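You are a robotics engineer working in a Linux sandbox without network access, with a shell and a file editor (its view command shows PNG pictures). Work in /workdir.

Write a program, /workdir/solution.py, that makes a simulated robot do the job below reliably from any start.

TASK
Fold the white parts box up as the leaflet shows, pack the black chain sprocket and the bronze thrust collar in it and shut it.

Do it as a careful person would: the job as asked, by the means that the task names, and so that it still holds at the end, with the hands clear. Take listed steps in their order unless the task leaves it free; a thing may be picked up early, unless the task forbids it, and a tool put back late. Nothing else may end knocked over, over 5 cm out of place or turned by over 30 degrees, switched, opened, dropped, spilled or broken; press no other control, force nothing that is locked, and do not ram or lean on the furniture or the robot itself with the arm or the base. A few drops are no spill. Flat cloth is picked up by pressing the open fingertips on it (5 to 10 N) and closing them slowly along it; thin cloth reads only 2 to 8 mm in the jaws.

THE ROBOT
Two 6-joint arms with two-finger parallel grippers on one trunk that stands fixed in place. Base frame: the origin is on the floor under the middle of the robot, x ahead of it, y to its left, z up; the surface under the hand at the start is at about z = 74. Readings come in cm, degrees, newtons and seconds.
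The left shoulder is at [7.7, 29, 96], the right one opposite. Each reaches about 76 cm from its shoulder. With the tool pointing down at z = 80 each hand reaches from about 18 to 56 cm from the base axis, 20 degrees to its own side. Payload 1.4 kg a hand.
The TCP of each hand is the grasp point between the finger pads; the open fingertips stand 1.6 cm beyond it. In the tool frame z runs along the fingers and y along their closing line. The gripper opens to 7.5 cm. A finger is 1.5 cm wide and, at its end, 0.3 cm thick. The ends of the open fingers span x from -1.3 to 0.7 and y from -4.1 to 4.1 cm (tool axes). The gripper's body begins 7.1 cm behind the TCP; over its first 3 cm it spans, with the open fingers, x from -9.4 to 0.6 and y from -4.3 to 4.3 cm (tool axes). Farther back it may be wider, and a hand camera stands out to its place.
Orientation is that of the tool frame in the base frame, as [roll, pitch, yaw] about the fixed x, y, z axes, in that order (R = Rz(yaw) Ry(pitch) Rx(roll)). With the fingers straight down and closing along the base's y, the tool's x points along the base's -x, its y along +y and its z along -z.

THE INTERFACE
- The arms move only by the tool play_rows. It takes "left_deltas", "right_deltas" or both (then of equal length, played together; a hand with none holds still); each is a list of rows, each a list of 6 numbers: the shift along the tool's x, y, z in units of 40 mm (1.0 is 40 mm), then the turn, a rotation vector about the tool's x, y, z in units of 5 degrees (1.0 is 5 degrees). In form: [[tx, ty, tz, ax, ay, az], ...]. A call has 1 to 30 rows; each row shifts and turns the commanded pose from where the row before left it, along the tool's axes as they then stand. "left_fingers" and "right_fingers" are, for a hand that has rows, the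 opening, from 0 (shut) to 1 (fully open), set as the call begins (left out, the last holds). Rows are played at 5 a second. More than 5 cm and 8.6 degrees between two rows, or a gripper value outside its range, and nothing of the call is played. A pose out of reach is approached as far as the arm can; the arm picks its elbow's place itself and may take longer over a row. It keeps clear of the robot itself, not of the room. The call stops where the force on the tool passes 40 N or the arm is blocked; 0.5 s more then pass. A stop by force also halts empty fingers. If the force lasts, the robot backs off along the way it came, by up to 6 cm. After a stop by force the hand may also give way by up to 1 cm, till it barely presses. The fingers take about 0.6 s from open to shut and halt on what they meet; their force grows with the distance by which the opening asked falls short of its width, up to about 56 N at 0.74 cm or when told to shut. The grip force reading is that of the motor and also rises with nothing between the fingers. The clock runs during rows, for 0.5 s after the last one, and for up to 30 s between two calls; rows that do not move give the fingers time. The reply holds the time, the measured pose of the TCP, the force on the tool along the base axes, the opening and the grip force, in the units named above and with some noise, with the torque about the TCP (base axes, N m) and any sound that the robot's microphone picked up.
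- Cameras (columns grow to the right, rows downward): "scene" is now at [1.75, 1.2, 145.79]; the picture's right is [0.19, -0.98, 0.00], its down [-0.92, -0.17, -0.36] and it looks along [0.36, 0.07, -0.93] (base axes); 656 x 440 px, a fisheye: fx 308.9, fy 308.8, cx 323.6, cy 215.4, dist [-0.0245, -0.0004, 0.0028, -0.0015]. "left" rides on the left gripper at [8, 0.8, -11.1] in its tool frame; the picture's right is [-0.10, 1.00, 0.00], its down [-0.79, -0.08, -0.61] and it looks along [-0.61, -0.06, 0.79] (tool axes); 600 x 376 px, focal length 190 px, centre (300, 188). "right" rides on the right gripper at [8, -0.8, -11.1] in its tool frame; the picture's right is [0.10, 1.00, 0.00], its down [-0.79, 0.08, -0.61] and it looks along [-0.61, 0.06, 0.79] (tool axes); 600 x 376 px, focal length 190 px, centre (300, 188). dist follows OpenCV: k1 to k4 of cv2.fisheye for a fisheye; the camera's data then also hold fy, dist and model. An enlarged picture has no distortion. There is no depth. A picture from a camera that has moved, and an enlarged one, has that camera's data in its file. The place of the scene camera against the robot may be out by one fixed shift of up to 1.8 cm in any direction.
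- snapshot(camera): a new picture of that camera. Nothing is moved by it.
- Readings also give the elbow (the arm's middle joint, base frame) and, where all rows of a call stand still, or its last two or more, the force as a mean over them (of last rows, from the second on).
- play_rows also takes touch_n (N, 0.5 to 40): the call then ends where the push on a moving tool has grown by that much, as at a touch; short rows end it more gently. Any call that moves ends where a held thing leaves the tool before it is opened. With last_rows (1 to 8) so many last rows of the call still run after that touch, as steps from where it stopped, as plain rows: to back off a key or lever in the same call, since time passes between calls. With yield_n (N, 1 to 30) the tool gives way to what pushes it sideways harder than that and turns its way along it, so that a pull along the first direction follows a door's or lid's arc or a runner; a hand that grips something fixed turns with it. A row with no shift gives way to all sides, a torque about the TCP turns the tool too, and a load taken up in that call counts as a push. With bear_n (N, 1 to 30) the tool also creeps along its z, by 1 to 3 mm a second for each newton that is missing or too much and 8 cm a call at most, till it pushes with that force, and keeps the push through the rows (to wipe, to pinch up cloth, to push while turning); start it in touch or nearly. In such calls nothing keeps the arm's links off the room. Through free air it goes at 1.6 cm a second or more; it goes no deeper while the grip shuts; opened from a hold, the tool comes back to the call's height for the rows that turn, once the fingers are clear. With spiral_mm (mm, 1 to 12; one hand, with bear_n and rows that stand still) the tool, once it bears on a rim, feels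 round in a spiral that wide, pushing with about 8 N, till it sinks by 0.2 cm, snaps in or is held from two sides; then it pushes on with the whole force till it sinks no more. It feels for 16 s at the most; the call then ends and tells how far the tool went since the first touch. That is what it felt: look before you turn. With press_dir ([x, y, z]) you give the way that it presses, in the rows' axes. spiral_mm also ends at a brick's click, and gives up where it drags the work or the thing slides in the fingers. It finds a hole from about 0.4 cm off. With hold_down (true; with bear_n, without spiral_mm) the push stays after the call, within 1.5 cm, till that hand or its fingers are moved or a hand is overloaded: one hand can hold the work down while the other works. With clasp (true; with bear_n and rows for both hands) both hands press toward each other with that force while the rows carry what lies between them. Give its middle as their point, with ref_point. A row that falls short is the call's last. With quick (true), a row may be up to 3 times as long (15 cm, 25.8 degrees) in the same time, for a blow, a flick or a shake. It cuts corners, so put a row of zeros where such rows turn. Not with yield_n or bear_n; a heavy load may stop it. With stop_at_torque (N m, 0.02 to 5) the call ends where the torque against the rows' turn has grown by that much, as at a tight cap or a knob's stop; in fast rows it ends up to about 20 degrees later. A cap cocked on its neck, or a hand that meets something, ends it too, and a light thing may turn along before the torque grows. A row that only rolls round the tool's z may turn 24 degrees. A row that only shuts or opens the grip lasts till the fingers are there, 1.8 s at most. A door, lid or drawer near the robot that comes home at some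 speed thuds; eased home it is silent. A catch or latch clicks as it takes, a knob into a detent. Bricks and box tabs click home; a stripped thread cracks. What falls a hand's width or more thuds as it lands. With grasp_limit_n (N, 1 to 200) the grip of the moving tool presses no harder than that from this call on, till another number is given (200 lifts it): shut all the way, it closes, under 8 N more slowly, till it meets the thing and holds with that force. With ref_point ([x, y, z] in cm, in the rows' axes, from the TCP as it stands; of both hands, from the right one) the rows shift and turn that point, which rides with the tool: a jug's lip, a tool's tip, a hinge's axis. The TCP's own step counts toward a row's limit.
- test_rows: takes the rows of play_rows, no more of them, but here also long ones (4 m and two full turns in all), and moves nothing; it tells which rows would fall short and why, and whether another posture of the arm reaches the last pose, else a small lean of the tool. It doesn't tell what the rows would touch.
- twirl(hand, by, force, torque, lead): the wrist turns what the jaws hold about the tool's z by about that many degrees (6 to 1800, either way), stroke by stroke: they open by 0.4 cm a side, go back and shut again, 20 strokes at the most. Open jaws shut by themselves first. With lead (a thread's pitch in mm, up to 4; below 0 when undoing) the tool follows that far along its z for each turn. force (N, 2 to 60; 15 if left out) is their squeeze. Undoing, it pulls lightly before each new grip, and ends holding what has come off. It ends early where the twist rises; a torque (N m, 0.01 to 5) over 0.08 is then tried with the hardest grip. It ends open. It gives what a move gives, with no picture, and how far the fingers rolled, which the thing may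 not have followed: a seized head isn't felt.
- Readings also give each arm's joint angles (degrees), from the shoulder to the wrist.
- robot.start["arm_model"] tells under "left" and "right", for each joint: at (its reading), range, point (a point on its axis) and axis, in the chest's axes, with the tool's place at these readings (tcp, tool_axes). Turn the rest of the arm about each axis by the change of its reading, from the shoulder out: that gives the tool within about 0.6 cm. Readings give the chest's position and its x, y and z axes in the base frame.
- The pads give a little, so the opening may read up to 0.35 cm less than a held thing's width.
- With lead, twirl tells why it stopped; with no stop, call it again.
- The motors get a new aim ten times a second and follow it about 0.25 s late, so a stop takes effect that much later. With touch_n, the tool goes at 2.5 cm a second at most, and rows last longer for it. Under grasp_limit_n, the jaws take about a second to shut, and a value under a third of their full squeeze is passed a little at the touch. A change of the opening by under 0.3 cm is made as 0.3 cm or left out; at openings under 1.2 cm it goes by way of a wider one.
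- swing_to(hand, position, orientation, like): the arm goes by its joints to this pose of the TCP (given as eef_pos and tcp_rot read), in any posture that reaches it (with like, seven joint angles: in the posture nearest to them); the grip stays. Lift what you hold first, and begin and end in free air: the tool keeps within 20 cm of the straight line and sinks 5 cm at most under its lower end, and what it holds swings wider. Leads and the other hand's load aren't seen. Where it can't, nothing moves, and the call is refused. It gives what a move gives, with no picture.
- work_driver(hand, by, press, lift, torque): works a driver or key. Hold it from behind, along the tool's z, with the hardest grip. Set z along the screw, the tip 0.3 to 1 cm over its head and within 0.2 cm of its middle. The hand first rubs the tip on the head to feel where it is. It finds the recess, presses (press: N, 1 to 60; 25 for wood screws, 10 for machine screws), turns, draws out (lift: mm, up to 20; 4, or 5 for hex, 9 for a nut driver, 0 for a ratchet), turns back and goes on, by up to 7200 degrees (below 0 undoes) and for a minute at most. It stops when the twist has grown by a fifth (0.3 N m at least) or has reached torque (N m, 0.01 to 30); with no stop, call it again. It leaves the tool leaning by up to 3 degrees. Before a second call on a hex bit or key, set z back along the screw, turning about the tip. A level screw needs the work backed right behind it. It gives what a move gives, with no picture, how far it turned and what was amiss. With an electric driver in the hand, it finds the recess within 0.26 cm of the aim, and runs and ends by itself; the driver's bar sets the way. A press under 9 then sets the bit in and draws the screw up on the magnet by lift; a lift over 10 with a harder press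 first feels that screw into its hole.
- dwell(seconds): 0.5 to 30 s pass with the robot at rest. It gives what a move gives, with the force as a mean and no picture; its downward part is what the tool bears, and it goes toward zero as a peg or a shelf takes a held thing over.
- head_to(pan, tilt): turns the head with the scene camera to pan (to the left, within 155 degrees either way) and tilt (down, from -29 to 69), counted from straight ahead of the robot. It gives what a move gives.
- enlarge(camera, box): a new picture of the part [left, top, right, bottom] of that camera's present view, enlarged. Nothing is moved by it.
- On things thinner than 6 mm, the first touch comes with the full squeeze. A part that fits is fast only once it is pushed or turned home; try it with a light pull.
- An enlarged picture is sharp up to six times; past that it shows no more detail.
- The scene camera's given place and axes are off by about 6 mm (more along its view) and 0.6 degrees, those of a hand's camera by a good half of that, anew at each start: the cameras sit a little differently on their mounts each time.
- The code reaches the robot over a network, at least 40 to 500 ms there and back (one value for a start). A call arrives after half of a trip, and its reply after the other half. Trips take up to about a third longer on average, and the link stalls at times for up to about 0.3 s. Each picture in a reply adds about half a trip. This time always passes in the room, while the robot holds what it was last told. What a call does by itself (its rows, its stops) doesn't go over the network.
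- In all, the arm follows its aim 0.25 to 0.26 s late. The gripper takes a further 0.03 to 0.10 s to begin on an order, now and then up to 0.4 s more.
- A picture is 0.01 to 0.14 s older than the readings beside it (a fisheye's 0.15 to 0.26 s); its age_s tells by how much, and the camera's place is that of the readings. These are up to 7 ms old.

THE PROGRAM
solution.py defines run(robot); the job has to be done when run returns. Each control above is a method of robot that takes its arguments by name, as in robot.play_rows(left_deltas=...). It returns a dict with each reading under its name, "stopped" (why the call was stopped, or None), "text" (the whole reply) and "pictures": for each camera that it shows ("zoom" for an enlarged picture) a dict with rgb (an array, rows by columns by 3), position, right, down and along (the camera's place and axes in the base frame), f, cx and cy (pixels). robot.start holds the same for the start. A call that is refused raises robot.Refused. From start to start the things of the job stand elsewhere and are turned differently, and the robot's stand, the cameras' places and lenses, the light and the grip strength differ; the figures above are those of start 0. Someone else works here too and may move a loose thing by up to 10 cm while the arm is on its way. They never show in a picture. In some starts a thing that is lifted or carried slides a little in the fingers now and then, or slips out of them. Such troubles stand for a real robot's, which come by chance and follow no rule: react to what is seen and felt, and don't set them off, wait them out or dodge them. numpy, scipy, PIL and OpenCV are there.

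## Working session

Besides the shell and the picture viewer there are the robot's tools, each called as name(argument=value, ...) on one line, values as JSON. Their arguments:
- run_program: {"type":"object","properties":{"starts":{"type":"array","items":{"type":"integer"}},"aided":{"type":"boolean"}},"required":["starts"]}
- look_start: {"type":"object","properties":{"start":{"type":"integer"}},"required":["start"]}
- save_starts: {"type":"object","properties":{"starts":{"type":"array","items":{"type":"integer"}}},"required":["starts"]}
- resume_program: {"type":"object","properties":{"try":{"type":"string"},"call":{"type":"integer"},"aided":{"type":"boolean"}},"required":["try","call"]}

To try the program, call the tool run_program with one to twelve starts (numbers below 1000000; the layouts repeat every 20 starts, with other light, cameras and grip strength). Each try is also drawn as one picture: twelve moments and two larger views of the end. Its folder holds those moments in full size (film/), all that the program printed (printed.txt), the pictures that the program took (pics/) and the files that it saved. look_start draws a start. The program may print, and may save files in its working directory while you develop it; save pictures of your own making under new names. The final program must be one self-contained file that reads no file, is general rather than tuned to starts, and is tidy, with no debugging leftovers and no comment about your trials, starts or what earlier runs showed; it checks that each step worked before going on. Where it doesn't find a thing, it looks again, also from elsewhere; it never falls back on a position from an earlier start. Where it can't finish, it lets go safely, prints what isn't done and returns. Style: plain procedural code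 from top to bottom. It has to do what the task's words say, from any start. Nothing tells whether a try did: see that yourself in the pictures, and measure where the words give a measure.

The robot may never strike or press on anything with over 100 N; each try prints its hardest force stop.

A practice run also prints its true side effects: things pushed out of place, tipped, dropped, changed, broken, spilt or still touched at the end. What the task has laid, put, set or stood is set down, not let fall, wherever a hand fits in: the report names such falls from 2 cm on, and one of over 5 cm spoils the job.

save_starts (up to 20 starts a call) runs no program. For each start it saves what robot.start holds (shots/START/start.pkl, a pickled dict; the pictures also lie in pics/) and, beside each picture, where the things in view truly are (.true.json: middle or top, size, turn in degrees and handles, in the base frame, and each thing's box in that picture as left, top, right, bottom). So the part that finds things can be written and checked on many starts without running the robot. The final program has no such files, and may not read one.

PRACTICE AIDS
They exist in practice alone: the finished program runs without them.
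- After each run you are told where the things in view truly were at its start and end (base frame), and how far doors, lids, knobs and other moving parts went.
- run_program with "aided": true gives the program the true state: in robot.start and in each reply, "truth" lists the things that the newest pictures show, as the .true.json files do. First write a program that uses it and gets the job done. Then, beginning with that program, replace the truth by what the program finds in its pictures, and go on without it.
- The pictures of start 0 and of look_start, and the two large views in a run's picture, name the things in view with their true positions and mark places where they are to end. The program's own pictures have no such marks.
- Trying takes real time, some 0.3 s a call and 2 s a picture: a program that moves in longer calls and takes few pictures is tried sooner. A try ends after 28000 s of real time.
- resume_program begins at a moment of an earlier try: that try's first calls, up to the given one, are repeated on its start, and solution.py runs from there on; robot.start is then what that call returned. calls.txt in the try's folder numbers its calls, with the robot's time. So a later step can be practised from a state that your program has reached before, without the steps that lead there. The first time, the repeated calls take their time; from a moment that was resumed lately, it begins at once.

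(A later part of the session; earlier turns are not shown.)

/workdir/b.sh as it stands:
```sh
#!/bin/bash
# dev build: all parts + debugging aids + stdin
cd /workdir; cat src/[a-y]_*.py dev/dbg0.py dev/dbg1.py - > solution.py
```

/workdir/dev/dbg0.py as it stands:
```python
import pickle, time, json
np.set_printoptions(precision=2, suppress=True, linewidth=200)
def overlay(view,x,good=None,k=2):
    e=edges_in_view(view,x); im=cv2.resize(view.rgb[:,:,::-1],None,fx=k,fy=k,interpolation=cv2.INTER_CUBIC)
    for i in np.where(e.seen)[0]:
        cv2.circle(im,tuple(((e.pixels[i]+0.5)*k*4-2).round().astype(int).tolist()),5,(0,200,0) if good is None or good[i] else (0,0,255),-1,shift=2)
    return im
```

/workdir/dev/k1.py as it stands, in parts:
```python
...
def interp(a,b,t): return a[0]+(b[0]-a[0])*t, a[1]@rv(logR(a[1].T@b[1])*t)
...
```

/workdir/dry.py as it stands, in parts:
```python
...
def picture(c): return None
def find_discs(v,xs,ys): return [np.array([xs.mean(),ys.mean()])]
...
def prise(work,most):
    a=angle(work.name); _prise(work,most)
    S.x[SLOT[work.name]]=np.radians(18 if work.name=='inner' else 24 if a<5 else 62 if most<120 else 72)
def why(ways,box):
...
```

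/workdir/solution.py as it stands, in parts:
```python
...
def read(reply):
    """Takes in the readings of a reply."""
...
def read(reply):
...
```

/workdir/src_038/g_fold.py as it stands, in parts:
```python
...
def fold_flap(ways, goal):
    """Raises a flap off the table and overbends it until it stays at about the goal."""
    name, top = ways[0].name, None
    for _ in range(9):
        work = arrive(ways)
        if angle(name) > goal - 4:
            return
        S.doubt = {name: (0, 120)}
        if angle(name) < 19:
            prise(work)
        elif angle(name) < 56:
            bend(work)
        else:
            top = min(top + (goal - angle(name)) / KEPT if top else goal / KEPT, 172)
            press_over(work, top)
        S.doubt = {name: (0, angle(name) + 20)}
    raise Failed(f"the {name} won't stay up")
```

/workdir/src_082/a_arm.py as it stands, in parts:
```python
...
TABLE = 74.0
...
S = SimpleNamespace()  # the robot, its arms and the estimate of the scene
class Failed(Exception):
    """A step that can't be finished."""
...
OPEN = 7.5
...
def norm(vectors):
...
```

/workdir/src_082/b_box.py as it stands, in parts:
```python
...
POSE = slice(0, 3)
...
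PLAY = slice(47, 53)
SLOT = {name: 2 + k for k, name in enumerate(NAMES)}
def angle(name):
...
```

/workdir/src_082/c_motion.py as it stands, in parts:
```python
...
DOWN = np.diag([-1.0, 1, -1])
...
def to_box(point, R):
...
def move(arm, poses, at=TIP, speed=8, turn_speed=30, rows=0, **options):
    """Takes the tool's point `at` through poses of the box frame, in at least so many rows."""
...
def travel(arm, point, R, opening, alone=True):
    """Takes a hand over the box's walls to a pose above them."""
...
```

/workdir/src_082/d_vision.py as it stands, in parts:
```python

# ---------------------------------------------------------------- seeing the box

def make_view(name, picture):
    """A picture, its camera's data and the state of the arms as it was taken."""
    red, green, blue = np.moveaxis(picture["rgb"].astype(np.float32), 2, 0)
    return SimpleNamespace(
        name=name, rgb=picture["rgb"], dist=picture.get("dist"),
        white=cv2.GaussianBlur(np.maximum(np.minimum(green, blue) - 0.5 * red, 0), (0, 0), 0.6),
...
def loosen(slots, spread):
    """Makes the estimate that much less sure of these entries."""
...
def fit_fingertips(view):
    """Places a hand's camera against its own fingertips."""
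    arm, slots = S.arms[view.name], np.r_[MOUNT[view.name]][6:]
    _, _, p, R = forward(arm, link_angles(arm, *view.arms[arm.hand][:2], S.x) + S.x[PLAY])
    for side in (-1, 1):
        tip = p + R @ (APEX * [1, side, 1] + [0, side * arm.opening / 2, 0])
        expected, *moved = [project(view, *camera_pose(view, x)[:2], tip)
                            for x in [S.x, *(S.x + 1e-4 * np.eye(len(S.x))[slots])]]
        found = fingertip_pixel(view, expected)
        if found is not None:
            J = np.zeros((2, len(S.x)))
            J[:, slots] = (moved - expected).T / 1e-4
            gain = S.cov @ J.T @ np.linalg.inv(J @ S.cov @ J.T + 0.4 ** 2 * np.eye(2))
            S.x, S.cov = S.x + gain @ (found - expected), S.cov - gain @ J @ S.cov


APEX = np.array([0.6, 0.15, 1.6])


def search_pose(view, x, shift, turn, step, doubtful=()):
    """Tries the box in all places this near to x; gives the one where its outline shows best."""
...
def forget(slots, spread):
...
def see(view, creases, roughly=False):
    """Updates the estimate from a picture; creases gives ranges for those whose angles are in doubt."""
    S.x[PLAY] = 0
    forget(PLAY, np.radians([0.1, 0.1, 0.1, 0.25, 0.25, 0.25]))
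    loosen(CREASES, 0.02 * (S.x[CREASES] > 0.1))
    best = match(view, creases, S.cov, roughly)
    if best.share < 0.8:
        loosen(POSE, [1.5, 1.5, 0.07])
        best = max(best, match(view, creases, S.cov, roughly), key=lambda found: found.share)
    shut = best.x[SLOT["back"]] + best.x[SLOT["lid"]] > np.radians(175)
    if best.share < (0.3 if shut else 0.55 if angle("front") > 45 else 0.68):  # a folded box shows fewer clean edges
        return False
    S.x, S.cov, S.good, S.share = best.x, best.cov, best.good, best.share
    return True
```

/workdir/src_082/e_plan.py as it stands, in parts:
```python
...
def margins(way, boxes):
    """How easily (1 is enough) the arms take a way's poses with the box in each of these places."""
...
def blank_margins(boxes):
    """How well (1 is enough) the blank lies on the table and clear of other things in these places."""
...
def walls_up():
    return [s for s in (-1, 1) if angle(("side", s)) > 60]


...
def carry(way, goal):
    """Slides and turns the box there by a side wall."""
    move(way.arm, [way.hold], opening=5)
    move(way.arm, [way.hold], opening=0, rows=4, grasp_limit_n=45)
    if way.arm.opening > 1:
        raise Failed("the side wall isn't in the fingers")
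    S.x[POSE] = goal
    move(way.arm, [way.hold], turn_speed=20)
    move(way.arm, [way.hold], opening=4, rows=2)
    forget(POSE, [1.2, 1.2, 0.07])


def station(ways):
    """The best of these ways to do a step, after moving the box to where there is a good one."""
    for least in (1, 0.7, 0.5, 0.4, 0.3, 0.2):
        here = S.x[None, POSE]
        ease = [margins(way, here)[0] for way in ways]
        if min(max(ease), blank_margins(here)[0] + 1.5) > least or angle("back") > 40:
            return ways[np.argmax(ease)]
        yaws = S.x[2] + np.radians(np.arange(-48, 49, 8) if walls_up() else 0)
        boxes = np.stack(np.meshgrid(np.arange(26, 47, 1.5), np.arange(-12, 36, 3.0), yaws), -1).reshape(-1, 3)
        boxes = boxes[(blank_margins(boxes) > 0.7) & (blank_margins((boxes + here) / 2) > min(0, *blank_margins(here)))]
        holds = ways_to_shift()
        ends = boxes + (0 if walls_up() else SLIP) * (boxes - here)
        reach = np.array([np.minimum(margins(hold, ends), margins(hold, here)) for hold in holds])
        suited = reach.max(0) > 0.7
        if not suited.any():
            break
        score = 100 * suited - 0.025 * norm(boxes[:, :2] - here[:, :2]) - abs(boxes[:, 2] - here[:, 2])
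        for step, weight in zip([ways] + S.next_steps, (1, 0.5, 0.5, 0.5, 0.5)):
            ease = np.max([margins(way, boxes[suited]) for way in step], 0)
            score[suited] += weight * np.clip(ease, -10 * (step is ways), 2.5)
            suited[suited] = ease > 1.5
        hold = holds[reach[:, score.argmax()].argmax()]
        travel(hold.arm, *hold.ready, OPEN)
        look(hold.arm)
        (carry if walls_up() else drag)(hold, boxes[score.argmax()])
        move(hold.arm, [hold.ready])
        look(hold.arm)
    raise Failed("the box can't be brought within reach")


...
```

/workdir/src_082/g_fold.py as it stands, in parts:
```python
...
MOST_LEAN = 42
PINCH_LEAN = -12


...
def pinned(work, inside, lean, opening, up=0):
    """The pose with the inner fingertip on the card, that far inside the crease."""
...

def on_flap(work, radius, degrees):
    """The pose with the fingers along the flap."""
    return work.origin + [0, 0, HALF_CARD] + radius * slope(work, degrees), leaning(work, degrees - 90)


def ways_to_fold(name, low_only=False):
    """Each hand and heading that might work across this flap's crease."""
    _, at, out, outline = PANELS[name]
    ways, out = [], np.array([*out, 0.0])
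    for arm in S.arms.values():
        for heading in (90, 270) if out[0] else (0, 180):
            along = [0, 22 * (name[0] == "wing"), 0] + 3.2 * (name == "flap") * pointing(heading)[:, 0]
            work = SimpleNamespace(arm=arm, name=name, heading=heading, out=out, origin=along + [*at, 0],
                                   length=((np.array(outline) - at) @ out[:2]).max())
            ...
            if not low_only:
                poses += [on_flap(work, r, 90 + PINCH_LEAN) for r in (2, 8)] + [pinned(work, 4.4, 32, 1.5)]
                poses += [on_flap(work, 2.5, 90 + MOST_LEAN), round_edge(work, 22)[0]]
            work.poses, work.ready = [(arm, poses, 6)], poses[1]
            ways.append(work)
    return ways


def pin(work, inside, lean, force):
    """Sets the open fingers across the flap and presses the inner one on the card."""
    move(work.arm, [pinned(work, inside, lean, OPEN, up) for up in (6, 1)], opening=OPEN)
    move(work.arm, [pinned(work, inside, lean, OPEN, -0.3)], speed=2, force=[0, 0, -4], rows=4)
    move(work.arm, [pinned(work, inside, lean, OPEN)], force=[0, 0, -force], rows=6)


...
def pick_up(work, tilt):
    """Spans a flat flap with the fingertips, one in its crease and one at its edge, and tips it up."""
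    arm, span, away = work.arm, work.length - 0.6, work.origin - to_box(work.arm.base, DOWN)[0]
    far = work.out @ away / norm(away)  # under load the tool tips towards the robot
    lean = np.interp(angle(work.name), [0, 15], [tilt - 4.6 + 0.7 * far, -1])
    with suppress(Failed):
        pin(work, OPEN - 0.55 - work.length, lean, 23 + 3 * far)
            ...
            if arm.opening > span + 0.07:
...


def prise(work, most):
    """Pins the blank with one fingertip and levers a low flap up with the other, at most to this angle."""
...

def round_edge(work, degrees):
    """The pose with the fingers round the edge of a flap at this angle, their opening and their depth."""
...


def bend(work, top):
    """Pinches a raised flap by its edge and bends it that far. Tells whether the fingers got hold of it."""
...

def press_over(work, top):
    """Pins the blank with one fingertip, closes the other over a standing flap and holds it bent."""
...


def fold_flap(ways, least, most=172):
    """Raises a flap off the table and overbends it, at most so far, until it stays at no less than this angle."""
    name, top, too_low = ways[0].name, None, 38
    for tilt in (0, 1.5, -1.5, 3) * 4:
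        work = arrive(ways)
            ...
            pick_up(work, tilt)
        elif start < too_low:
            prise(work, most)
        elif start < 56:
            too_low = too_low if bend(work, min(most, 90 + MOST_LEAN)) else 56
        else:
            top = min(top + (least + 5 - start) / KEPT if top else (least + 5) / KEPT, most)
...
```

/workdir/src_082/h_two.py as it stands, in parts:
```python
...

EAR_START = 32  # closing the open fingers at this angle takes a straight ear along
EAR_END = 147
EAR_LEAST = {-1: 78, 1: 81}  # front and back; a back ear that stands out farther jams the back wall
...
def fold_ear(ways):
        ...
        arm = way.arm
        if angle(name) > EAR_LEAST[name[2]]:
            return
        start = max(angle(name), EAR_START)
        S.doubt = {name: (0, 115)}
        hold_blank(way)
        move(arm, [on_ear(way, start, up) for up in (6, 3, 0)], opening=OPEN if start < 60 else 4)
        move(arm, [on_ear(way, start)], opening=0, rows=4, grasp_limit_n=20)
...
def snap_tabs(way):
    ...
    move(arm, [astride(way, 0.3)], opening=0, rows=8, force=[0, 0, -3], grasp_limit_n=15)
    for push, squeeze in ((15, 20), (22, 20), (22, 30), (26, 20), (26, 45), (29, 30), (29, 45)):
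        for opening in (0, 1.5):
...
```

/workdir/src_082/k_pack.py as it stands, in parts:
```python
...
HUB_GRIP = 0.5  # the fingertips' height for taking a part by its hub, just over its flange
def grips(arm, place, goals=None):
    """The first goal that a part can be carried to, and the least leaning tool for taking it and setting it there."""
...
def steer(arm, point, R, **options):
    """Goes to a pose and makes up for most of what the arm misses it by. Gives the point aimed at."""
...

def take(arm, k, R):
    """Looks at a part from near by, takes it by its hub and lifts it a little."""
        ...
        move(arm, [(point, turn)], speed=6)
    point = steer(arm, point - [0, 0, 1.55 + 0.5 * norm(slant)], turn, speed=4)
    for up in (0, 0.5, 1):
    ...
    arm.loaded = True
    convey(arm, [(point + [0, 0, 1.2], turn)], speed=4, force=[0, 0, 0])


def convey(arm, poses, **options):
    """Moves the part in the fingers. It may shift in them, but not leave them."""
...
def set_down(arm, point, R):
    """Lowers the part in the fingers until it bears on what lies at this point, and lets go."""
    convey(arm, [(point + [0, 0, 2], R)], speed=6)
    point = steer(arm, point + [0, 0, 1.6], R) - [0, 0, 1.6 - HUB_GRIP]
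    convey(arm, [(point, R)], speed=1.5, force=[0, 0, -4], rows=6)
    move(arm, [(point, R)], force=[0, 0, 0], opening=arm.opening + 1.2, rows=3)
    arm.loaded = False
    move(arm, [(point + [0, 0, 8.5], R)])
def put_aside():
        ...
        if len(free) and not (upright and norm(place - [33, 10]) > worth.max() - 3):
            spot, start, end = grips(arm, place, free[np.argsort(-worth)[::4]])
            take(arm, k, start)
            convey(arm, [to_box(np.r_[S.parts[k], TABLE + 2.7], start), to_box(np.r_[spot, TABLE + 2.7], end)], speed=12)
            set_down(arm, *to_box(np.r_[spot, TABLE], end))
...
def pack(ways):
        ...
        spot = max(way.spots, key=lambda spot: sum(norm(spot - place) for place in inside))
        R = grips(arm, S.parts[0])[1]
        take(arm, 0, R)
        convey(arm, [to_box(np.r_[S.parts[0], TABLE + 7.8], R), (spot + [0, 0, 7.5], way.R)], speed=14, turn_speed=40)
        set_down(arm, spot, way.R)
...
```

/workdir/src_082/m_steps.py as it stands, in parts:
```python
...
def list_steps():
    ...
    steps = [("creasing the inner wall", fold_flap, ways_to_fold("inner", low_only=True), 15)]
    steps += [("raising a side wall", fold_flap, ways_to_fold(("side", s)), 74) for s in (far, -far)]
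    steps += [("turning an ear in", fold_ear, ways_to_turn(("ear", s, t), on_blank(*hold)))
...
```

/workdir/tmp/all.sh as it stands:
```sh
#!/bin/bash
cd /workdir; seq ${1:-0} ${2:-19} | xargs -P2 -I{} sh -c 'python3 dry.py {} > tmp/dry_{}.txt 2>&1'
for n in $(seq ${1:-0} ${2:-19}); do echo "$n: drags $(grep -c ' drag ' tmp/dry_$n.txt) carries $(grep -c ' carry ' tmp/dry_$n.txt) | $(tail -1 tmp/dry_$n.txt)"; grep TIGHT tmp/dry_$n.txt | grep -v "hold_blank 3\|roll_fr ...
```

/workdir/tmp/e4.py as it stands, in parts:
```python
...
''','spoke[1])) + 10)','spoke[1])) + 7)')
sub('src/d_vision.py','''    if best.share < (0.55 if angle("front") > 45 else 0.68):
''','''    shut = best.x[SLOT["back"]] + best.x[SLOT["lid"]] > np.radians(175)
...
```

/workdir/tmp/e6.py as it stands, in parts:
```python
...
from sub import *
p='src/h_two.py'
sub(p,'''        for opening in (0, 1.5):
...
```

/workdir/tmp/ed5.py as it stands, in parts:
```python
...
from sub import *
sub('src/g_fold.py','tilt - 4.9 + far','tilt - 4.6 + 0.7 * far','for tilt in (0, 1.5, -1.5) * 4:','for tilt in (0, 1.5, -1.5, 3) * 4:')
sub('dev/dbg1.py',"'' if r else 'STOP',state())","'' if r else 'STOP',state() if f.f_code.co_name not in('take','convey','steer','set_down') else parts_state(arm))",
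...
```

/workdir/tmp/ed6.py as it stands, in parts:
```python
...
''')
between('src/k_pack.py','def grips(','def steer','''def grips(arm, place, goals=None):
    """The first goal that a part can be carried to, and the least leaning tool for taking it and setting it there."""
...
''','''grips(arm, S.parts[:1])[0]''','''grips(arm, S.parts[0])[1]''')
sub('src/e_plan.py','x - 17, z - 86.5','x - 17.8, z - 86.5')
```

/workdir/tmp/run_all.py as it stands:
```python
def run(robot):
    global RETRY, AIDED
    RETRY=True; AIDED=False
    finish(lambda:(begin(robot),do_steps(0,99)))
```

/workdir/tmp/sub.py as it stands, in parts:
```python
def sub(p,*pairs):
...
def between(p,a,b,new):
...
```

```bash
cd /workdir && cat > tmp/e1.py <<'EOF'
import sys; sys.path.insert(0,'tmp')
from sub import *
# 1 see
sub('src/d_vision.py',
"""        loosen(POSE, [1.5, 1.5, 0.07])
        best =""","""        loosen(POSE, [1.5, 1.5, 0.07])
        loosen(PLAY, 4 * SLOP)
        best =""",
"forget(PLAY, np.radians([0.1, 0.1, 0.1, 0.25, 0.25, 0.25]))","forget(PLAY, SLOP)",
"0.4 ** 2 * np.eye(2)","1.1 ** 2 * np.eye(2)",
"""

APEX = np.array([0.6, 0.15, 1.6])
""","",
"""seeing the box

""","""seeing the box

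APEX = np.array([0.6, 0.15, 1.6])  # the corner of a fingertip that the hand's camera sees
SLOP = np.radians([0.1, 0.1, 0.1, 0.25, 0.25, 0.25])  # the joints' play from one picture to the next


""")
# 2, 5 station / carry
sub('src/e_plan.py',
"""angle(("side", s)) > 60]""","""angle(("side", s)) > 66]""",
"""    move(way.arm, [way.hold], opening=5)
""","""    if angle("front") < 45:
        S.doubt = {**S.doubt, ("side", int(np.sign(way.hold[0][0]))): (30, 96)}
    move(way.arm, [way.hold])
""",
"""        boxes = boxes[(blank_margins(boxes) > 0.7) & (blank_margins((boxes + here) / 2) > min(0, *blank_margins(here)))]
""","""        boxes = boxes[blank_margins(boxes) > 1.5 * least - 0.8]
        boxes = boxes[blank_margins((boxes + here) / 2) > min(0, 1.5 * least - 0.8, *blank_margins(here))]
""",
"""        suited = reach.max(0) > 0.7
        if not suited.any():
            break
""","""        suited = (reach.max(0) > 0.7) & (np.max([margins(way, boxes) for way in ways], 0) > least)
        if not suited.any():
            continue
""",
"np.clip(ease, -10 * (step is ways), 2.5)","np.clip(ease, 0, 2.5)")
# 3, 4 flaps
p='src/g_fold.py'
sub(p,"PINCH_LEAN = -12\n","")
between(p,"def on_flap(","def ways_to_fold",'''def farness(work):
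    """1 for a flap that points away from the arm, -1 for one that points at it."""
    away = work.origin - to_box(work.arm.base, DOWN)[0]
    return work.out @ away / norm(away)


''')
sub(p,"""                poses += [on_flap(work, r, 90 + PINCH_LEAN) for r in (2, 8)] + [pinned(work, 4.4, 32, 1.5)]
                poses += [on_flap(work, 2.5, 90 + MOST_LEAN), round_edge(work, 22)[0]]
""","""                poses += [pinned(work, 4.4, 32, 1.5), pinned(work, 1, MOST_LEAN, 1)]
""",
'''card."""
    move(work.arm, [pinned(work, inside, lean, OPEN, up) for up in (6, 1)], opening=OPEN)''',
'''card."""
    inside -= 0.1 + 0.25 * farness(work)
    move(work.arm, [pinned(work, inside, lean, OPEN, up) for up in (6, 1)], opening=OPEN)''',
"""    arm, span, away = work.arm, work.length - 0.6, work.origin - to_box(work.arm.base, DOWN)[0]
    far = work.out @ away / norm(away)  # under load the tool tips towards the robot
    lean = np.interp(angle(work.name), [0, 15], [tilt - 4.6 + 0.7 * far, -1])
""","""    arm, span, far = work.arm, work.length - 0.6, farness(work)
    lean = np.interp(angle(work.name), [0, 15], [tilt - 4.6 + 0.7 * far, -1])  # load tips the tool towards the robot
""")
between(p,"def round_edge(","def press_over","")
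sub(p,"""    name, top, too_low = ways[0].name, None, 38
    for tilt in (0, 1.5, -1.5, 3) * 4:""","""    name, top = ways[0].name, None
    for tilt in (1.2, 3, 0, 4.5) * 4:""",
"""        elif start < too_low:
            prise(work, most)
        elif start < 56:
            too_low = too_low if bend(work, min(most, 90 + MOST_LEAN)) else 56
""","""        elif start < 56:
            prise(work, min(most, 122))
""")
# ears / tabs
sub('src/h_two.py',
"""    for push, squeeze in ((15, 20), (22, 20), (22, 30), (26, 20), (26, 45), (29, 30), (29, 45)):""",
"""    for push, squeeze in ((15, 20), (22, 20), (22, 30), (26, 20), (26, 45)) + ((29, 30), (29, 45)) * 5:""",
"""        if angle(name) > EAR_LEAST[name[2]]:
            return
""","""        if angle(name) > EAR_LEAST[name[2]]:
            return
        if name[1] not in walls_up():
            fold_flap(ways_to_fold(("side", name[1])), SIDE_LEAST)
            continue
""",
"EAR_START = 32 ","SIDE_LEAST = 74\nEAR_START = 32 ")
sub('src/m_steps.py',"s)), 74)","s)), SIDE_LEAST)")
# 6 parts
p='src/k_pack.py'
between(p,"def take(","    point = steer(arm, point - [0, 0, 1.55",'''def take(arm, k, goals=None):
    """Looks at a part from near by, takes it by its hub and lifts it a little. Tells where and how to carry it."""
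    travel(arm, *to_box(np.r_[S.parts[k], TABLE + 8], grips(arm, S.parts[k], goals)[1]), OPEN)
    for height in (5.5, 2.5):
        places = find_discs(picture(arm.hand), *(S.parts[k][:, None] + np.arange(-9, 9, 0.2)))
        places = [place for place in places if norm(place - S.parts[k]) < 4]
        if not places:
            raise Failed("a part isn't where it was")
        S.parts[k] = places[0]
        if height > 5:
            goal, start, end = grips(arm, places[0], goals)
        slant = start[:2, 2] / -start[2, 2]  # leaning fingers have to reach past the hub's axis
        point, turn = to_box(np.r_[places[0] + slant, TABLE + height], start)
        move(arm, [(point, turn)], speed=6)
''')
sub(p,"""turn)], speed=4, force=[0, 0, 0])
""","""turn)], speed=4, force=[0, 0, 0])
    return goal, start, end
""",
"""            spot, start, end = grips(arm, place, free[np.argsort(-worth)[::4]])
            take(arm, k, start)
""","""            spot, start, end = take(arm, k, free[np.argsort(-worth)[::4]])
""",
"""        R = grips(arm, S.parts[0])[1]
        take(arm, 0, R)
""","""        R = take(arm, 0)[1]
""",
"""    convey(arm, [(point + [0, 0, 2], R)], speed=6)
    point = steer(arm, point + [0, 0, 1.6], R) - [0, 0, 1.6 - HUB_GRIP]
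    convey(arm, [(point, R)], speed=1.5, force=[0, 0, -4], rows=6)
    move(arm, [(point, R)], force=[0, 0, 0], opening=arm.opening + 1.2, rows=3)
""","""    convey(arm, [(point + [0, 0, 2.2], R)], speed=6)
    point = steer(arm, point + [0, 0, 1.8], R)
    for _ in range(5):
        if arm.felt[2] > 5:
            break
        point = point - [0, 0, 0.45]
        convey(arm, [(point, R)], speed=1.5, rows=3)
    move(arm, [(point, R)], opening=arm.opening + 1.2, rows=3)
""")
EOF
python3 tmp/e1.py && grep -n "on_flap\|PINCH_LEAN\|bend(" src/*.py dev/*.py dry.py; cat tmp/steps.py; sed -n '/^def station/,/^def arrive/p' src/e_plan.py
```

```text
steps=list_steps()
for k,(_,do,ways,*goal) in enumerate(steps):
    S.next_steps=[step[2] for step in steps[k+1:] if step[2]]; do(ways,*goal)
def station(ways):
    """The best of these ways to do a step, after moving the box to where there is a good one."""
    for least in (1, 0.7, 0.5, 0.4, 0.3, 0.2):
        here = S.x[None, POSE]
        ease = [margins(way, here)[0] for way in ways]
        if min(max(ease), blank_margins(here)[0] + 1.5) > least or angle("back") > 40:
            return ways[np.argmax(ease)]
        yaws = S.x[2] + np.radians(np.arange(-48, 49, 8) if walls_up() else 0)
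        boxes = np.stack(np.meshgrid(np.arange(26, 47, 1.5), np.arange(-12, 36, 3.0), yaws), -1).reshape(-1, 3)
        boxes = boxes[blank_margins(boxes) > 1.5 * least - 0.8]
        boxes = boxes[blank_margins((boxes + here) / 2) > min(0, 1.5 * least - 0.8, *blank_margins(here))]
        holds = ways_to_shift()
        ends = boxes + (0 if walls_up() else SLIP) * (boxes - here)
        reach = np.array([np.minimum(margins(hold, ends), margins(hold, here)) for hold in holds])
        suited = (reach.max(0) > 0.7) & (np.max([margins(way, boxes) for way in ways], 0) > least)
        if not suited.any():
            continue
        score = 100 * suited - 0.025 * norm(boxes[:, :2] - here[:, :2]) - abs(boxes[:, 2] - here[:, 2])
        for step, weight in zip([ways] + S.next_steps, (1, 0.5, 0.5, 0.5, 0.5)):
            ease = np.max([margins(way, boxes[suited]) for way in step], 0)
            score[suited] += weight * np.clip(ease, 0, 2.5)
            suited[suited] = ease > 1.5
        hold = holds[reach[:, score.argmax()].argmax()]
        travel(hold.arm, *hold.ready, OPEN)
        look(hold.arm)
        (carry if walls_up() else drag)(hold, boxes[score.argmax()])
        move(hold.arm, [hold.ready])
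        look(hold.arm)
    raise Failed("the box can't be brought within reach")


def arrive(ways):
```

```bash
cd /workdir && export OMP_NUM_THREADS=1; python3 - <<'EOF'
import sys; sys.path.insert(0,'tmp')
from sub import *
sub('src/h_two.py',"if name[1] not in walls_up():","if angle((\"side\", name[1])) < 55:")
sub('dry.py',"""S.x[SLOT[work.name]]=np.radians(18 if work.name=='inner' else 24 if a<5 else 62 if most<120 else 72)""","""S.x[SLOT[work.name]]=np.radians(18 if work.name=='inner' else 24 if a<5 else 62 if most<120 else 70)""")
EOF
time bash tmp/all.sh | grep -v "TIGHT" | cut -c1-120
```

```text
0: drags 0 carries 2 | 864s 378 shut_lid lid l cpu 0.1
1: drags 1 carries 2 | 873s 383 shut_lid lid l cpu 0.1
2: drags 0 carries 1 | 830s 367 shut_lid lid l cpu 0.1
3: drags 1 carries 2 | 869s 382 shut_lid lid l cpu 0.1
4: drags 1 carries 2 | 871s 380 shut_lid lid l cpu 0.1
5: drags 0 carries 2 | 859s 373 shut_lid lid l cpu 0.1
6: drags 1 carries 3 | 880s 388 shut_lid lid l cpu 0.1
7: drags 1 carries 2 | 876s 384 shut_lid lid l cpu 0.1
8: drags 1 carries 3 | 874s 387 shut_lid lid l cpu 1.0
9: drags 1 carries 2 | 872s 382 shut_lid lid l cpu 0.1
10: drags 0 carries 2 | 856s 375 shut_lid lid l cpu 0.1
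11: drags 1 carries 2 | 875s 382 shut_lid lid l cpu 0.1
12: drags 0 carries 3 | 866s 381 shut_lid lid l cpu 0.1
13: drags 0 carries 1 | 838s 367 shut_lid lid l cpu 0.1
14: drags 1 carries 1 | 851s 373 shut_lid lid l cpu 0.1
15: drags 1 carries 2 | 864s 380 shut_lid lid l cpu 0.1
16: drags 1 carries 2 | 870s 382 shut_lid lid l cpu 0.1
17: drags 1 carries 1 | 862s 377 shut_lid lid l cpu 0.1
18: drags 1 carries 4 | 889s 389 shut_lid lid r cpu 1.4
19: drags 1 carries 1 | 855s 377 shut_lid lid l cpu 0.1
real	0m27.648s
user	0m50.680s
sys	0m3.097s
```

```bash
cd /workdir && cat tmp/dry_*.txt | grep TIGHT | awk '{print $2,$3}' | sort | uniq -c | sort -rn | head; cp -r src src_083; ./b.sh < tmp/run_all.py; python3 -c "import ast;ast.parse(open('solution.py').read())"
```

```text
    140 roll_over 9
     40 snap_tabs 8
     20 swing_lid 8
     20 snap_tabs 4
     20 snap_tabs 11
     20 roll_over 14
     20 roll_over 11
     20 raise_front 8
     20 push_flap 5
     20 push_flap 11
```

run_program(starts=[23,25,27,31,32,34,36,37,28,22,21,38], aided=true)

```text
start 23: the program ran to its end; ended at 1192 s after 564 calls; force stops 1, the hardest at 40 N; side effects: none; picture: runs/083_start23/film.png
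truly, at the start (base frame, cm): white parts box middle [38.8, 12.5, 74.1], turned 9.0 degrees; black chain sprocket middle [24.8, -1.0, 74.8], turned -110.0 degrees; white parts box inside top [38.7, 12.7, 74.3], turned 9.0 degrees; bronze thrust collar middle [42.0, -20.7, 74.8], turned -63.0 degrees; white parts box back wall middle [37.1, 22.8, 74.1], turned to -0.0 degrees (shut 90.0, open 0.0); white parts box left back ear middle [26.8, 20.9, 74.1], turned to 0.0 degrees (shut 90.0, open 0.0); white parts box left front ear middle [30.2, 0.7, 74.1], turned to -0.0 degrees (shut 90.0, open 0.0); white parts box inner wall middle [41.5, -3.8, 74.1], turned to -0.0 degrees (shut 90.0, open 0.0); white parts box wall top middle [41.0, -0.8, 74.1], turned to -0.0 degrees (shut 90.0, open 0.0); white parts box lid middle [35.4, 32.6, 74.1], turned to 0.0 degrees (shut 90.0, open 0.0); white parts box left side middle [28.5, 10.8, 74.1], turned to -0.0 degrees (shut 90.0, open 0.0); white parts box front wall middle [40.5, 2.2, 74.1], turned to -0.0 degrees (shut 90.0, open 0.0); white parts box left lid wing middle [26.2, 31.4, 74.1], turned to 0.0 degrees (shut 90.0, open 0.0); white parts box right back ear middle [47.3, 24.3, 74.1], turned to 0.0 degrees (shut 90.0, open 0.0); white parts box right lid wing middle [44.6, 34.4, 74.1], turned to 0.0 degrees (shut 90.0, open 0.0); white parts box right side middle [49.0, 14.2, 74.1], turned to -0.0 degrees (shut 90.0, open 0.0)
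truly, at the end (base frame, cm): white parts box middle [34.9, -0.5, 74.1], turned -11.0 degrees; black chain sprocket middle [32.3, -0.4, 75.1], turned -89.0 degrees; white parts box inside top [34.9, -0.3, 74.3], turned -11.0 degrees; bronze thrust collar middle [37.3, -3.7, 75.1], turned -45.0 degrees; white parts box wall top middle [33.5, -7.7, 79.7], turned to 80.2 degrees (shut 90.0, open 0.0); white parts box left back ear middle [31.6, 7.6, 76.9], turned to 89.5 degrees (shut 90.0, open 0.0); white parts box front wall middle [33.5, -8.0, 76.9], turned to 89.6 degrees (shut 90.0, open 0.0); white parts box left front ear middle [28.9, -6.8, 76.9], turned to 89.6 degrees (shut 90.0, open 0.0); white parts box back wall middle [36.3, 7.1, 76.9], turned to 88.3 degrees (shut 90.0, open 0.0); white parts box inner wall middle [33.6, -7.3, 77.0], turned to 98.9 degrees (shut 90.0, open 0.0); white parts box lid flap middle [33.7, -6.9, 76.7], turned to 85.6 degrees (shut 90.0, open 0.0); white parts box right back ear middle [40.9, 5.8, 76.9], turned to 89.5 degrees (shut 90.0, open 0.0); white parts box left lid wing middle [27.9, 1.3, 77.2], turned to 88.8 degrees (shut 90.0, open 0.0); white parts box left side middle [27.4, 0.9, 76.9], turned to 89.6 degrees (shut 90.0, open 0.0); white parts box lid middle [35.0, 0.2, 79.3], turned to 94.3 degrees (shut 90.0, open 0.0); white parts box right side middle [42.4, -1.9, 76.9], turned to 89.6 degrees (shut 90.0, open 0.0)
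truly, parts that move: white parts box back wall turns from 90 (shut) to 0 (open) degrees: -0 at the start, -1.3 to 90.5 on the way, 88.3 at the end; white parts box left back ear turns from 90 (shut) to 0 (open) degrees: 0 at the start, 0 to 146.4 on the way, 89.5 at the end; white parts box left front ear turns from 90 (shut) to 0 (open) degrees: -0 at the start, -0 to 146.5 on the way, 89.6 at the end; white parts box inner wall turns from 90 (shut) to 0 (open) degrees: -0 at the start, -0 to 111 on the way, 98.9 at the end; white parts box wall top turns from 90 (shut) to 0 (open) degrees: -0 at the start, -0.3 to 80.6 on the way, 80.2 at the end; white parts box lid turns from 90 (shut) to 0 (open) degrees: 0 at the start, -0.2 to 94.3 on the way, 94.3 at the end; white parts box left side turns from 90 (shut) to 0 (open) degrees: -0 at the start, -0 to 131.2 on the way, 89.6 at the end; white parts box front wall turns from 90 (shut) to 0 (open) degrees: -0 at the start, -0.1 to 90.5 on the way, 89.6 at the end
1192 #564 end front=90 top=80 inner=99 back=88 lid=94 flap=86 s-=90 w-=89 e--=90 e-+=90 s+=90 e++=90 B[34.9, -0.5, 74.1],-11,0
real 1351

start 25: the program ran to its end; ended at 1222 s after 581 calls; force stops 3, the hardest at 52 N; side effects: none; picture: runs/083_start25/film.png
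truly, at the start (base frame, cm): white parts box middle [38.7, 28.9, 74.1], turned 0.0 degrees; black chain sprocket middle [41.0, 1.5, 74.8], turned -163.0 degrees; white parts box inside top [38.7, 29.0, 74.3], turned 0.0 degrees; bronze thrust collar middle [30.7, -0.3, 74.8], turned 179.0 degrees; white parts box left side middle [28.3, 28.9, 74.1], turned to -0.0 degrees (shut 90.0, open 0.0); white parts box left back ear middle [28.3, 39.1, 74.1], turned to 0.0 degrees (shut 90.0, open 0.0); white parts box back wall middle [38.7, 39.3, 74.1], turned to -0.0 degrees (shut 90.0, open 0.0); white parts box left front ear middle [28.3, 18.6, 74.1], turned to -0.0 degrees (shut 90.0, open 0.0); white parts box left lid wing middle [29.4, 49.5, 74.1], turned to 0.0 degrees (shut 90.0, open 0.0); white parts box front wall middle [38.7, 18.4, 74.1], turned to -0.0 degrees (shut 90.0, open 0.0); white parts box lid middle [38.7, 49.2, 74.1], turned to 0.0 degrees (shut 90.0, open 0.0); white parts box wall top middle [38.6, 15.3, 74.1], turned to -0.0 degrees (shut 90.0, open 0.0); white parts box right side middle [49.1, 28.8, 74.1], turned to -0.0 degrees (shut 90.0, open 0.0); white parts box right back ear middle [49.1, 39.1, 74.1], turned to 0.0 degrees (shut 90.0, open 0.0); white parts box inner wall middle [38.6, 12.3, 74.1], turned to -0.0 degrees (shut 90.0, open 0.0); white parts box right front ear middle [49.1, 18.6, 74.1], turned to -0.0 degrees (shut 90.0, open 0.0)
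truly, at the end (base frame, cm): white parts box middle [39.2, 1.7, 74.1], turned 0.0 degrees; black chain sprocket middle [36.6, 0.4, 75.1], turned -114.0 degrees; white parts box inside top [39.2, 1.9, 74.3], turned 0.0 degrees; bronze thrust collar middle [42.1, -0.5, 75.1], turned -146.0 degrees; white parts box left back ear middle [34.4, 9.1, 76.9], turned to 89.5 degrees (shut 90.0, open 0.0); white parts box back wall middle [39.1, 9.5, 76.9], turned to 87.8 degrees (shut 90.0, open 0.0); white parts box wall top middle [39.2, -5.6, 79.7], turned to 85.9 degrees (shut 90.0, open 0.0); white parts box front wall middle [39.2, -5.9, 76.9], turned to 89.5 degrees (shut 90.0, open 0.0); white parts box right back ear middle [43.9, 9.1, 76.9], turned to 89.6 degrees (shut 90.0, open 0.0); white parts box inner wall middle [39.2, -5.2, 77.0], turned to 93.3 degrees (shut 90.0, open 0.0); white parts box lid flap middle [39.2, -4.8, 76.9], turned to 85.8 degrees (shut 90.0, open 0.0); white parts box left lid wing middle [32.0, 2.1, 77.3], turned to 92.1 degrees (shut 90.0, open 0.0); white parts box lid middle [39.2, 2.4, 79.4], turned to 94.0 degrees (shut 90.0, open 0.0); white parts box left side middle [31.5, 1.7, 76.9], turned to 89.9 degrees (shut 90.0, open 0.0); box leaflet middle [69.4, 34.4, 87.3], turned -91.0 degrees
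truly, parts that move: white parts box left side turns from 90 (shut) to 0 (open) degrees: -0 at the start, -0 to 133.4 on the way, 89.9 at the end; white parts box left back ear turns from 90 (shut) to 0 (open) degrees: 0 at the start, 0 to 146.3 on the way, 89.5 at the end; white parts box back wall turns from 90 (shut) to 0 (open) degrees: -0 at the start, -4.4 to 90.5 on the way, 87.8 at the end; white parts box left front ear turns from 90 (shut) to 0 (open) degrees: -0 at the start, -0 to 146.4 on the way, 89.6 at the end; white parts box left lid wing turns from 90 (shut) to 0 (open) degrees: 0 at the start, 0 to 159.5 on the way, 92.1 at the end; white parts box front wall turns from 90 (shut) to 0 (open) degrees: -0 at the start, -0.2 to 90.5 on the way, 89.5 at the end; white parts box lid turns from 90 (shut) to 0 (open) degrees: 0 at the start, -0.3 to 94 on the way, 94 at the end; white parts box wall top turns from 90 (shut) to 0 (open) degrees: -0 at the start, -0.4 to 86 on the way, 85.9 at the end
the left hand stopped short: stopped in row 9 (left hand): the force on the tool passed its limit at 52 N (the readings are from after the stop); the commanded pose is now the measured one; trying again
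a part isn't where it was; trying again
1221 #581 end front=90 top=86 inner=93 back=88 lid=94 flap=86 s-=90 w-=92 e-+=90 e++=90 B[39.2, 1.7, 74.1],0,0
real 1424

start 27: the program ran to its end; ended at 1303 s after 559 calls; force stops 1, the hardest at 43 N; side effects: none; picture: runs/083_start27/film.png
truly, at the start (base frame, cm): white parts box middle [43.4, 20.4, 74.1], turned 14.0 degrees; black chain sprocket middle [38.4, -17.7, 74.8], turned -134.0 degrees; white parts box inside top [43.4, 20.6, 74.3], turned 14.0 degrees; bronze thrust collar middle [50.3, -17.9, 74.8], turned -113.0 degrees; white parts box left side middle [33.3, 18.0, 74.1], turned to -0.0 degrees (shut 90.0, open 0.0); white parts box left front ear middle [35.7, 8.0, 74.1], turned to -0.0 degrees (shut 90.0, open 0.0); white parts box left back ear middle [30.9, 28.0, 74.1], turned to 0.0 degrees (shut 90.0, open 0.0); white parts box inner wall middle [47.3, 4.3, 74.1], turned to -0.0 degrees (shut 90.0, open 0.0); white parts box front wall middle [45.9, 10.3, 74.1], turned to -0.0 degrees (shut 90.0, open 0.0); white parts box wall top middle [46.6, 7.3, 74.1], turned to -0.0 degrees (shut 90.0, open 0.0); white parts box back wall middle [40.9, 30.6, 74.1], turned to -0.0 degrees (shut 90.0, open 0.0); white parts box left lid wing middle [29.5, 38.3, 74.1], turned to 0.0 degrees (shut 90.0, open 0.0); white parts box right side middle [53.5, 22.9, 74.1], turned to -0.0 degrees (shut 90.0, open 0.0); white parts box right front ear middle [55.9, 12.9, 74.1], turned to -0.0 degrees (shut 90.0, open 0.0); white parts box lid middle [38.6, 40.2, 74.1], turned to 0.0 degrees (shut 90.0, open 0.0); white parts box right back ear middle [51.1, 32.9, 74.1], turned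 to 0.0 degrees (shut 90.0, open 0.0)
truly, at the end (base frame, cm): white parts box middle [38.2, 1.2, 74.1], turned -7.0 degrees; black chain sprocket middle [35.4, 1.3, 75.1], turned -71.0 degrees; white parts box inside top [38.2, 1.3, 74.3], turned -7.0 degrees; bronze thrust collar middle [41.2, -2.4, 75.1], turned -87.0 degrees; white parts box left back ear middle [34.4, 9.0, 76.9], turned to 89.5 degrees (shut 90.0, open 0.0); white parts box back wall middle [39.1, 8.9, 76.9], turned to 87.8 degrees (shut 90.0, open 0.0); white parts box wall top middle [37.4, -6.1, 79.7], turned to 87.7 degrees (shut 90.0, open 0.0); white parts box front wall middle [37.3, -6.5, 76.9], turned to 89.5 degrees (shut 90.0, open 0.0); white parts box right back ear middle [43.8, 7.9, 76.9], turned to 89.5 degrees (shut 90.0, open 0.0); white parts box inner wall middle [37.4, -5.8, 77.0], turned to 91.6 degrees (shut 90.0, open 0.0); white parts box lid flap middle [37.5, -5.3, 77.1], turned to 86.5 degrees (shut 90.0, open 0.0); white parts box left lid wing middle [31.0, 2.4, 77.4], turned to 88.1 degrees (shut 90.0, open 0.0); white parts box left side middle [30.6, 2.1, 76.9], turned to 89.5 degrees (shut 90.0, open 0.0); white parts box lid middle [38.3, 1.9, 79.5], turned to 93.3 degrees (shut 90.0, open 0.0)
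truly, parts that move: white parts box left side turns from 90 (shut) to 0 (open) degrees: -0 at the start, -0 to 127.4 on the way, 89.5 at the end; white parts box left front ear turns from 90 (shut) to 0 (open) degrees: -0 at the start, -0 to 147 on the way, 89.6 at the end; white parts box left back ear turns from 90 (shut) to 0 (open) degrees: 0 at the start, 0 to 146.6 on the way, 89.5 at the end; white parts box inner wall turns from 90 (shut) to 0 (open) degrees: -0 at the start, -0 to 111.1 on the way, 91.6 at the end; white parts box front wall turns from 90 (shut) to 0 (open) degrees: -0 at the start, -0.1 to 90.5 on the way, 89.5 at the end; white parts box wall top turns from 90 (shut) to 0 (open) degrees: -0 at the start, -0.4 to 88 on the way, 87.7 at the end; white parts box back wall turns from 90 (shut) to 0 (open) degrees: -0 at the start, -3.9 to 90.5 on the way, 87.8 at the end; white parts box left lid wing turns from 90 (shut) to 0 (open) degrees: 0 at the start, 0 to 150.7 on the way, 88.1 at the end
the left hand stopped short: stopped in row 9 (left hand): the force on the tool passed its limit at 43 N (the readings are from after the stop); the commanded pose is now the measured one; trying again
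1302 #559 end front=90 top=88 inner=92 back=88 lid=93 flap=86 s-=90 w-=88 e-+=90 e++=90 B[38.2, 1.2, 74.1],-7,0
real 1489

start 31: the program ran to its end; ended at 1036 s after 593 calls; force stops 2, the hardest at 40 N; side effects: none; picture: runs/083_start31/film.png
truly, at the start (base frame, cm): white parts box middle [28.4, 18.3, 74.1], turned -17.0 degrees; black chain sprocket middle [36.8, -6.3, 74.8], turned 120.0 degrees; white parts box inside top [28.4, 18.4, 74.3], turned -17.0 degrees; bronze thrust collar middle [27.3, -12.2, 74.8], turned -147.0 degrees; white parts box back wall middle [31.5, 28.2, 74.1], turned to -0.0 degrees (shut 90.0, open 0.0); white parts box right back ear middle [41.4, 25.0, 74.1], turned to 0.0 degrees (shut 90.0, open 0.0); white parts box right side middle [38.3, 15.2, 74.1], turned to -0.0 degrees (shut 90.0, open 0.0); white parts box left back ear middle [21.5, 31.2, 74.1], turned to 0.0 degrees (shut 90.0, open 0.0); white parts box lid middle [34.4, 37.7, 74.1], turned to 0.0 degrees (shut 90.0, open 0.0); white parts box left side middle [18.4, 21.4, 74.1], turned to -0.0 degrees (shut 90.0, open 0.0); white parts box right lid wing middle [43.4, 35.2, 74.1], turned to 0.0 degrees (shut 90.0, open 0.0); white parts box left lid wing middle [25.7, 40.8, 74.1], turned to 0.0 degrees (shut 90.0, open 0.0); white parts box front wall middle [25.3, 8.3, 74.1], turned to -0.0 degrees (shut 90.0, open 0.0); white parts box right front ear middle [35.2, 5.4, 74.1], turned to -0.0 degrees (shut 90.0, open 0.0); white parts box wall top middle [24.3, 5.4, 74.1], turned to -0.0 degrees (shut 90.0, open 0.0); white parts box left front ear middle [15.4, 11.6, 74.1], turned to -0.0 degrees (shut 90.0, open 0.0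)
truly, at the end (base frame, cm): white parts box middle [37.3, -0.9, 74.1], turned -14.0 degrees; black chain sprocket middle [34.4, -0.6, 75.1], turned 176.0 degrees; white parts box inside top [37.4, -0.8, 74.3], turned -14.0 degrees; bronze thrust collar middle [18.6, -8.1, 74.8], turned -146.0 degrees; white parts box left lid wing middle [35.2, 20.9, 76.3], turned to 88.2 degrees (shut 90.0, open 0.0); white parts box lid flap middle [44.2, 26.9, 76.1], turned to 58.0 degrees (shut 90.0, open 0.0); white parts box lid middle [42.2, 18.8, 74.1], turned to -0.0 degrees (shut 90.0, open 0.0); white parts box wall top middle [35.6, -8.1, 79.7], turned to 84.7 degrees (shut 90.0, open 0.0); white parts box right lid wing middle [49.2, 17.4, 76.3], turned to 92.3 degrees (shut 90.0, open 0.0); white parts box left back ear middle [34.5, 7.7, 77.0], turned to 83.2 degrees (shut 90.0, open 0.0); white parts box front wall middle [35.5, -8.4, 76.9], turned to 89.5 degrees (shut 90.0, open 0.0); white parts box inner wall middle [35.7, -7.7, 77.0], turned to 94.5 degrees (shut 90.0, open 0.0); white parts box right front ear middle [40.2, -9.2, 77.0], turned to 89.6 degrees (shut 90.0, open 0.0); white parts box back wall middle [39.8, 9.2, 74.1], turned to 0.0 degrees (shut 90.0, open 0.0); white parts box right back ear middle [43.8, 5.4, 77.0], turned to 82.6 degrees (shut 90.0, open 0.0); white parts box left side middle [29.9, 0.9, 76.9], turned to 88.9 degrees (shut 90.0, open 0.0)
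truly, parts that move: white parts box back wall turns from 90 (shut) to 0 (open) degrees: -0 at the start, -2.9 to 0.4 on the way, 0 at the end; white parts box right back ear turns from 90 (shut) to 0 (open) degrees: 0 at the start, -0.1 to 146.7 on the way, 82.6 at the end; white parts box right side turns from 90 (shut) to 0 (open) degrees: -0 at the start, -0 to 134.2 on the way, 88.9 at the end; white parts box left back ear turns from 90 (shut) to 0 (open) degrees: 0 at the start, 0 to 146.1 on the way, 83.2 at the end; white parts box lid turns from 90 (shut) to 0 (open) degrees: 0 at the start, -0.3 to 2.1 on the way, -0 at the end; white parts box left side turns from 90 (shut) to 0 (open) degrees: -0 at the start, -0 to 133.4 on the way, 88.9 at the end; white parts box right lid wing turns from 90 (shut) to 0 (open) degrees: 0 at the start, 0 to 158.9 on the way, 92.3 at the end; white parts box left lid wing turns from 90 (shut) to 0 (open) degrees: 0 at the start, 0 to 151.3 on the way, 88.2 at the end
a part isn't where it was; trying again
a part isn't found; trying again
a part isn't found; trying again
a part isn't found; trying again
a part isn't found; trying again
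a part isn't found; trying again
FAILED a part isn't found
1035 #593 end front=90 top=85 inner=94 flap=58 s-=89 w-=88 e-+=83 w+=92 e+-=90 e++=83 B[37.3, -0.9, 74.1],-14,0
real 1163

start 32: the program ran to its end; ended at 1217 s after 573 calls; force stops 0; side effects: none; picture: runs/083_start32/film.png
truly, at the start (base frame, cm): white parts box middle [40.9, 16.2, 74.1], turned -27.0 degrees; black chain sprocket middle [37.1, -7.8, 74.8], turned 108.0 degrees; white parts box inside top [40.9, 16.3, 74.3], turned -27.0 degrees; bronze thrust collar middle [54.0, -16.6, 74.8], turned -32.0 degrees; white parts box left side middle [31.6, 20.9, 74.1], turned to -0.0 degrees (shut 90.0, open 0.0); white parts box left back ear middle [36.3, 30.1, 74.1], turned to 0.0 degrees (shut 90.0, open 0.0); white parts box left front ear middle [26.9, 11.8, 74.1], turned to -0.0 degrees (shut 90.0, open 0.0); white parts box back wall middle [45.6, 25.5, 74.1], turned to -0.0 degrees (shut 90.0, open 0.0); white parts box front wall middle [36.1, 6.9, 74.1], turned to -0.0 degrees (shut 90.0, open 0.0); white parts box wall top middle [34.7, 4.2, 74.1], turned to -0.0 degrees (shut 90.0, open 0.0); white parts box right side middle [50.1, 11.4, 74.1], turned to -0.0 degrees (shut 90.0, open 0.0); white parts box inner wall middle [33.3, 1.4, 74.1], turned to -0.0 degrees (shut 90.0, open 0.0); white parts box left lid wing middle [42.0, 38.8, 74.1], turned to 0.0 degrees (shut 90.0, open 0.0); white parts box right back ear middle [54.8, 20.6, 74.1], turned to 0.0 degrees (shut 90.0, open 0.0); white parts box lid middle [50.1, 34.3, 74.1], turned to 0.0 degrees (shut 90.0, open 0.0); white parts box right front ear middle [45.4, 2.3, 74.1], turned to -0.0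 degrees (shut 90.0, open 0.0)
truly, at the end (base frame, cm): white parts box middle [38.7, 0.4, 74.1], turned -2.0 degrees; black chain sprocket middle [36.0, -0.2, 75.1], turned 163.0 degrees; white parts box inside top [38.7, 0.6, 74.3], turned -2.0 degrees; bronze thrust collar middle [41.4, -2.3, 75.1], turned -1.0 degrees; white parts box left back ear middle [34.2, 7.9, 76.9], turned to 89.5 degrees (shut 90.0, open 0.0); white parts box wall top middle [38.5, -7.0, 79.7], turned to 88.0 degrees (shut 90.0, open 0.0); white parts box back wall middle [39.0, 8.2, 76.9], turned to 87.8 degrees (shut 90.0, open 0.0); white parts box front wall middle [38.5, -7.3, 76.9], turned to 89.5 degrees (shut 90.0, open 0.0); white parts box inner wall middle [38.5, -6.6, 77.0], turned to 91.2 degrees (shut 90.0, open 0.0); white parts box lid flap middle [38.6, -6.1, 76.8], turned to 85.3 degrees (shut 90.0, open 0.0); white parts box right back ear middle [43.7, 7.6, 76.9], turned to 89.5 degrees (shut 90.0, open 0.0); white parts box left lid wing middle [31.6, 1.1, 77.2], turned to 91.5 degrees (shut 90.0, open 0.0); white parts box lid middle [38.8, 1.1, 79.4], turned to 94.5 degrees (shut 90.0, open 0.0); white parts box left side middle [31.1, 0.6, 76.9], turned to 89.7 degrees (shut 90.0, open 0.0)
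truly, parts that move: white parts box left side turns from 90 (shut) to 0 (open) degrees: -0 at the start, -0 to 134.2 on the way, 89.7 at the end; white parts box left back ear turns from 90 (shut) to 0 (open) degrees: 0 at the start, -0.1 to 146.2 on the way, 89.5 at the end; white parts box left front ear turns from 90 (shut) to 0 (open) degrees: -0 at the start, -0.1 to 146.5 on the way, 89.6 at the end; white parts box back wall turns from 90 (shut) to 0 (open) degrees: -0 at the start, -2.9 to 90.5 on the way, 87.8 at the end; white parts box front wall turns from 90 (shut) to 0 (open) degrees: -0 at the start, -0.1 to 90.5 on the way, 89.5 at the end; white parts box wall top turns from 90 (shut) to 0 (open) degrees: -0 at the start, -0.3 to 89.5 on the way, 88 at the end; white parts box right side turns from 90 (shut) to 0 (open) degrees: -0 at the start, -0 to 134.2 on the way, 89.7 at the end; white parts box inner wall turns from 90 (shut) to 0 (open) degrees: -0 at the start, -0 to 120.9 on the way, 91.2 at the end
1216 #573 end front=90 top=88 inner=91 back=88 lid=94 flap=85 s-=90 w-=92 e-+=90 e++=90 B[38.7, 0.4, 74.1],-2,0
real 1390

start 34: the program ran to its end; ended at 1113 s after 520 calls; force stops 0; side effects: none; picture: runs/083_start34/film.png
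truly, at the start (base frame, cm): white parts box middle [32.8, 12.2, 74.1], turned -37.0 degrees; black chain sprocket middle [24.3, -14.6, 74.8], turned -173.0 degrees; white parts box inside top [32.9, 12.3, 74.3], turned -37.0 degrees; bronze thrust collar middle [48.2, -5.2, 74.8], turned 149.0 degrees; white parts box back wall middle [39.1, 20.5, 74.1], turned to -0.0 degrees (shut 90.0, open 0.0); white parts box left back ear middle [30.7, 26.7, 74.1], turned to 0.0 degrees (shut 90.0, open 0.0); white parts box lid middle [45.1, 28.4, 74.1], turned to 0.0 degrees (shut 90.0, open 0.0); white parts box left lid wing middle [37.9, 34.3, 74.1], turned to 0.0 degrees (shut 90.0, open 0.0); white parts box left side middle [24.5, 18.5, 74.1], turned to -0.0 degrees (shut 90.0, open 0.0); white parts box right back ear middle [47.3, 14.1, 74.1], turned to 0.0 degrees (shut 90.0, open 0.0); white parts box right lid wing middle [52.7, 23.1, 74.1], turned to 0.0 degrees (shut 90.0, open 0.0); white parts box right side middle [41.2, 5.9, 74.1], turned to -0.0 degrees (shut 90.0, open 0.0); white parts box lid flap middle [50.8, 35.9, 74.1], turned to 0.0 degrees (shut 90.0, open 0.0); white parts box front wall middle [26.5, 3.9, 74.1], turned to -0.0 degrees (shut 90.0, open 0.0); white parts box left front ear middle [18.4, 10.3, 74.1], turned to -0.0 degrees (shut 90.0, open 0.0); white parts box wall top middle [24.7, 1.4, 74.1], turned to -0.0 degrees (shut 90.0, open 0.0)
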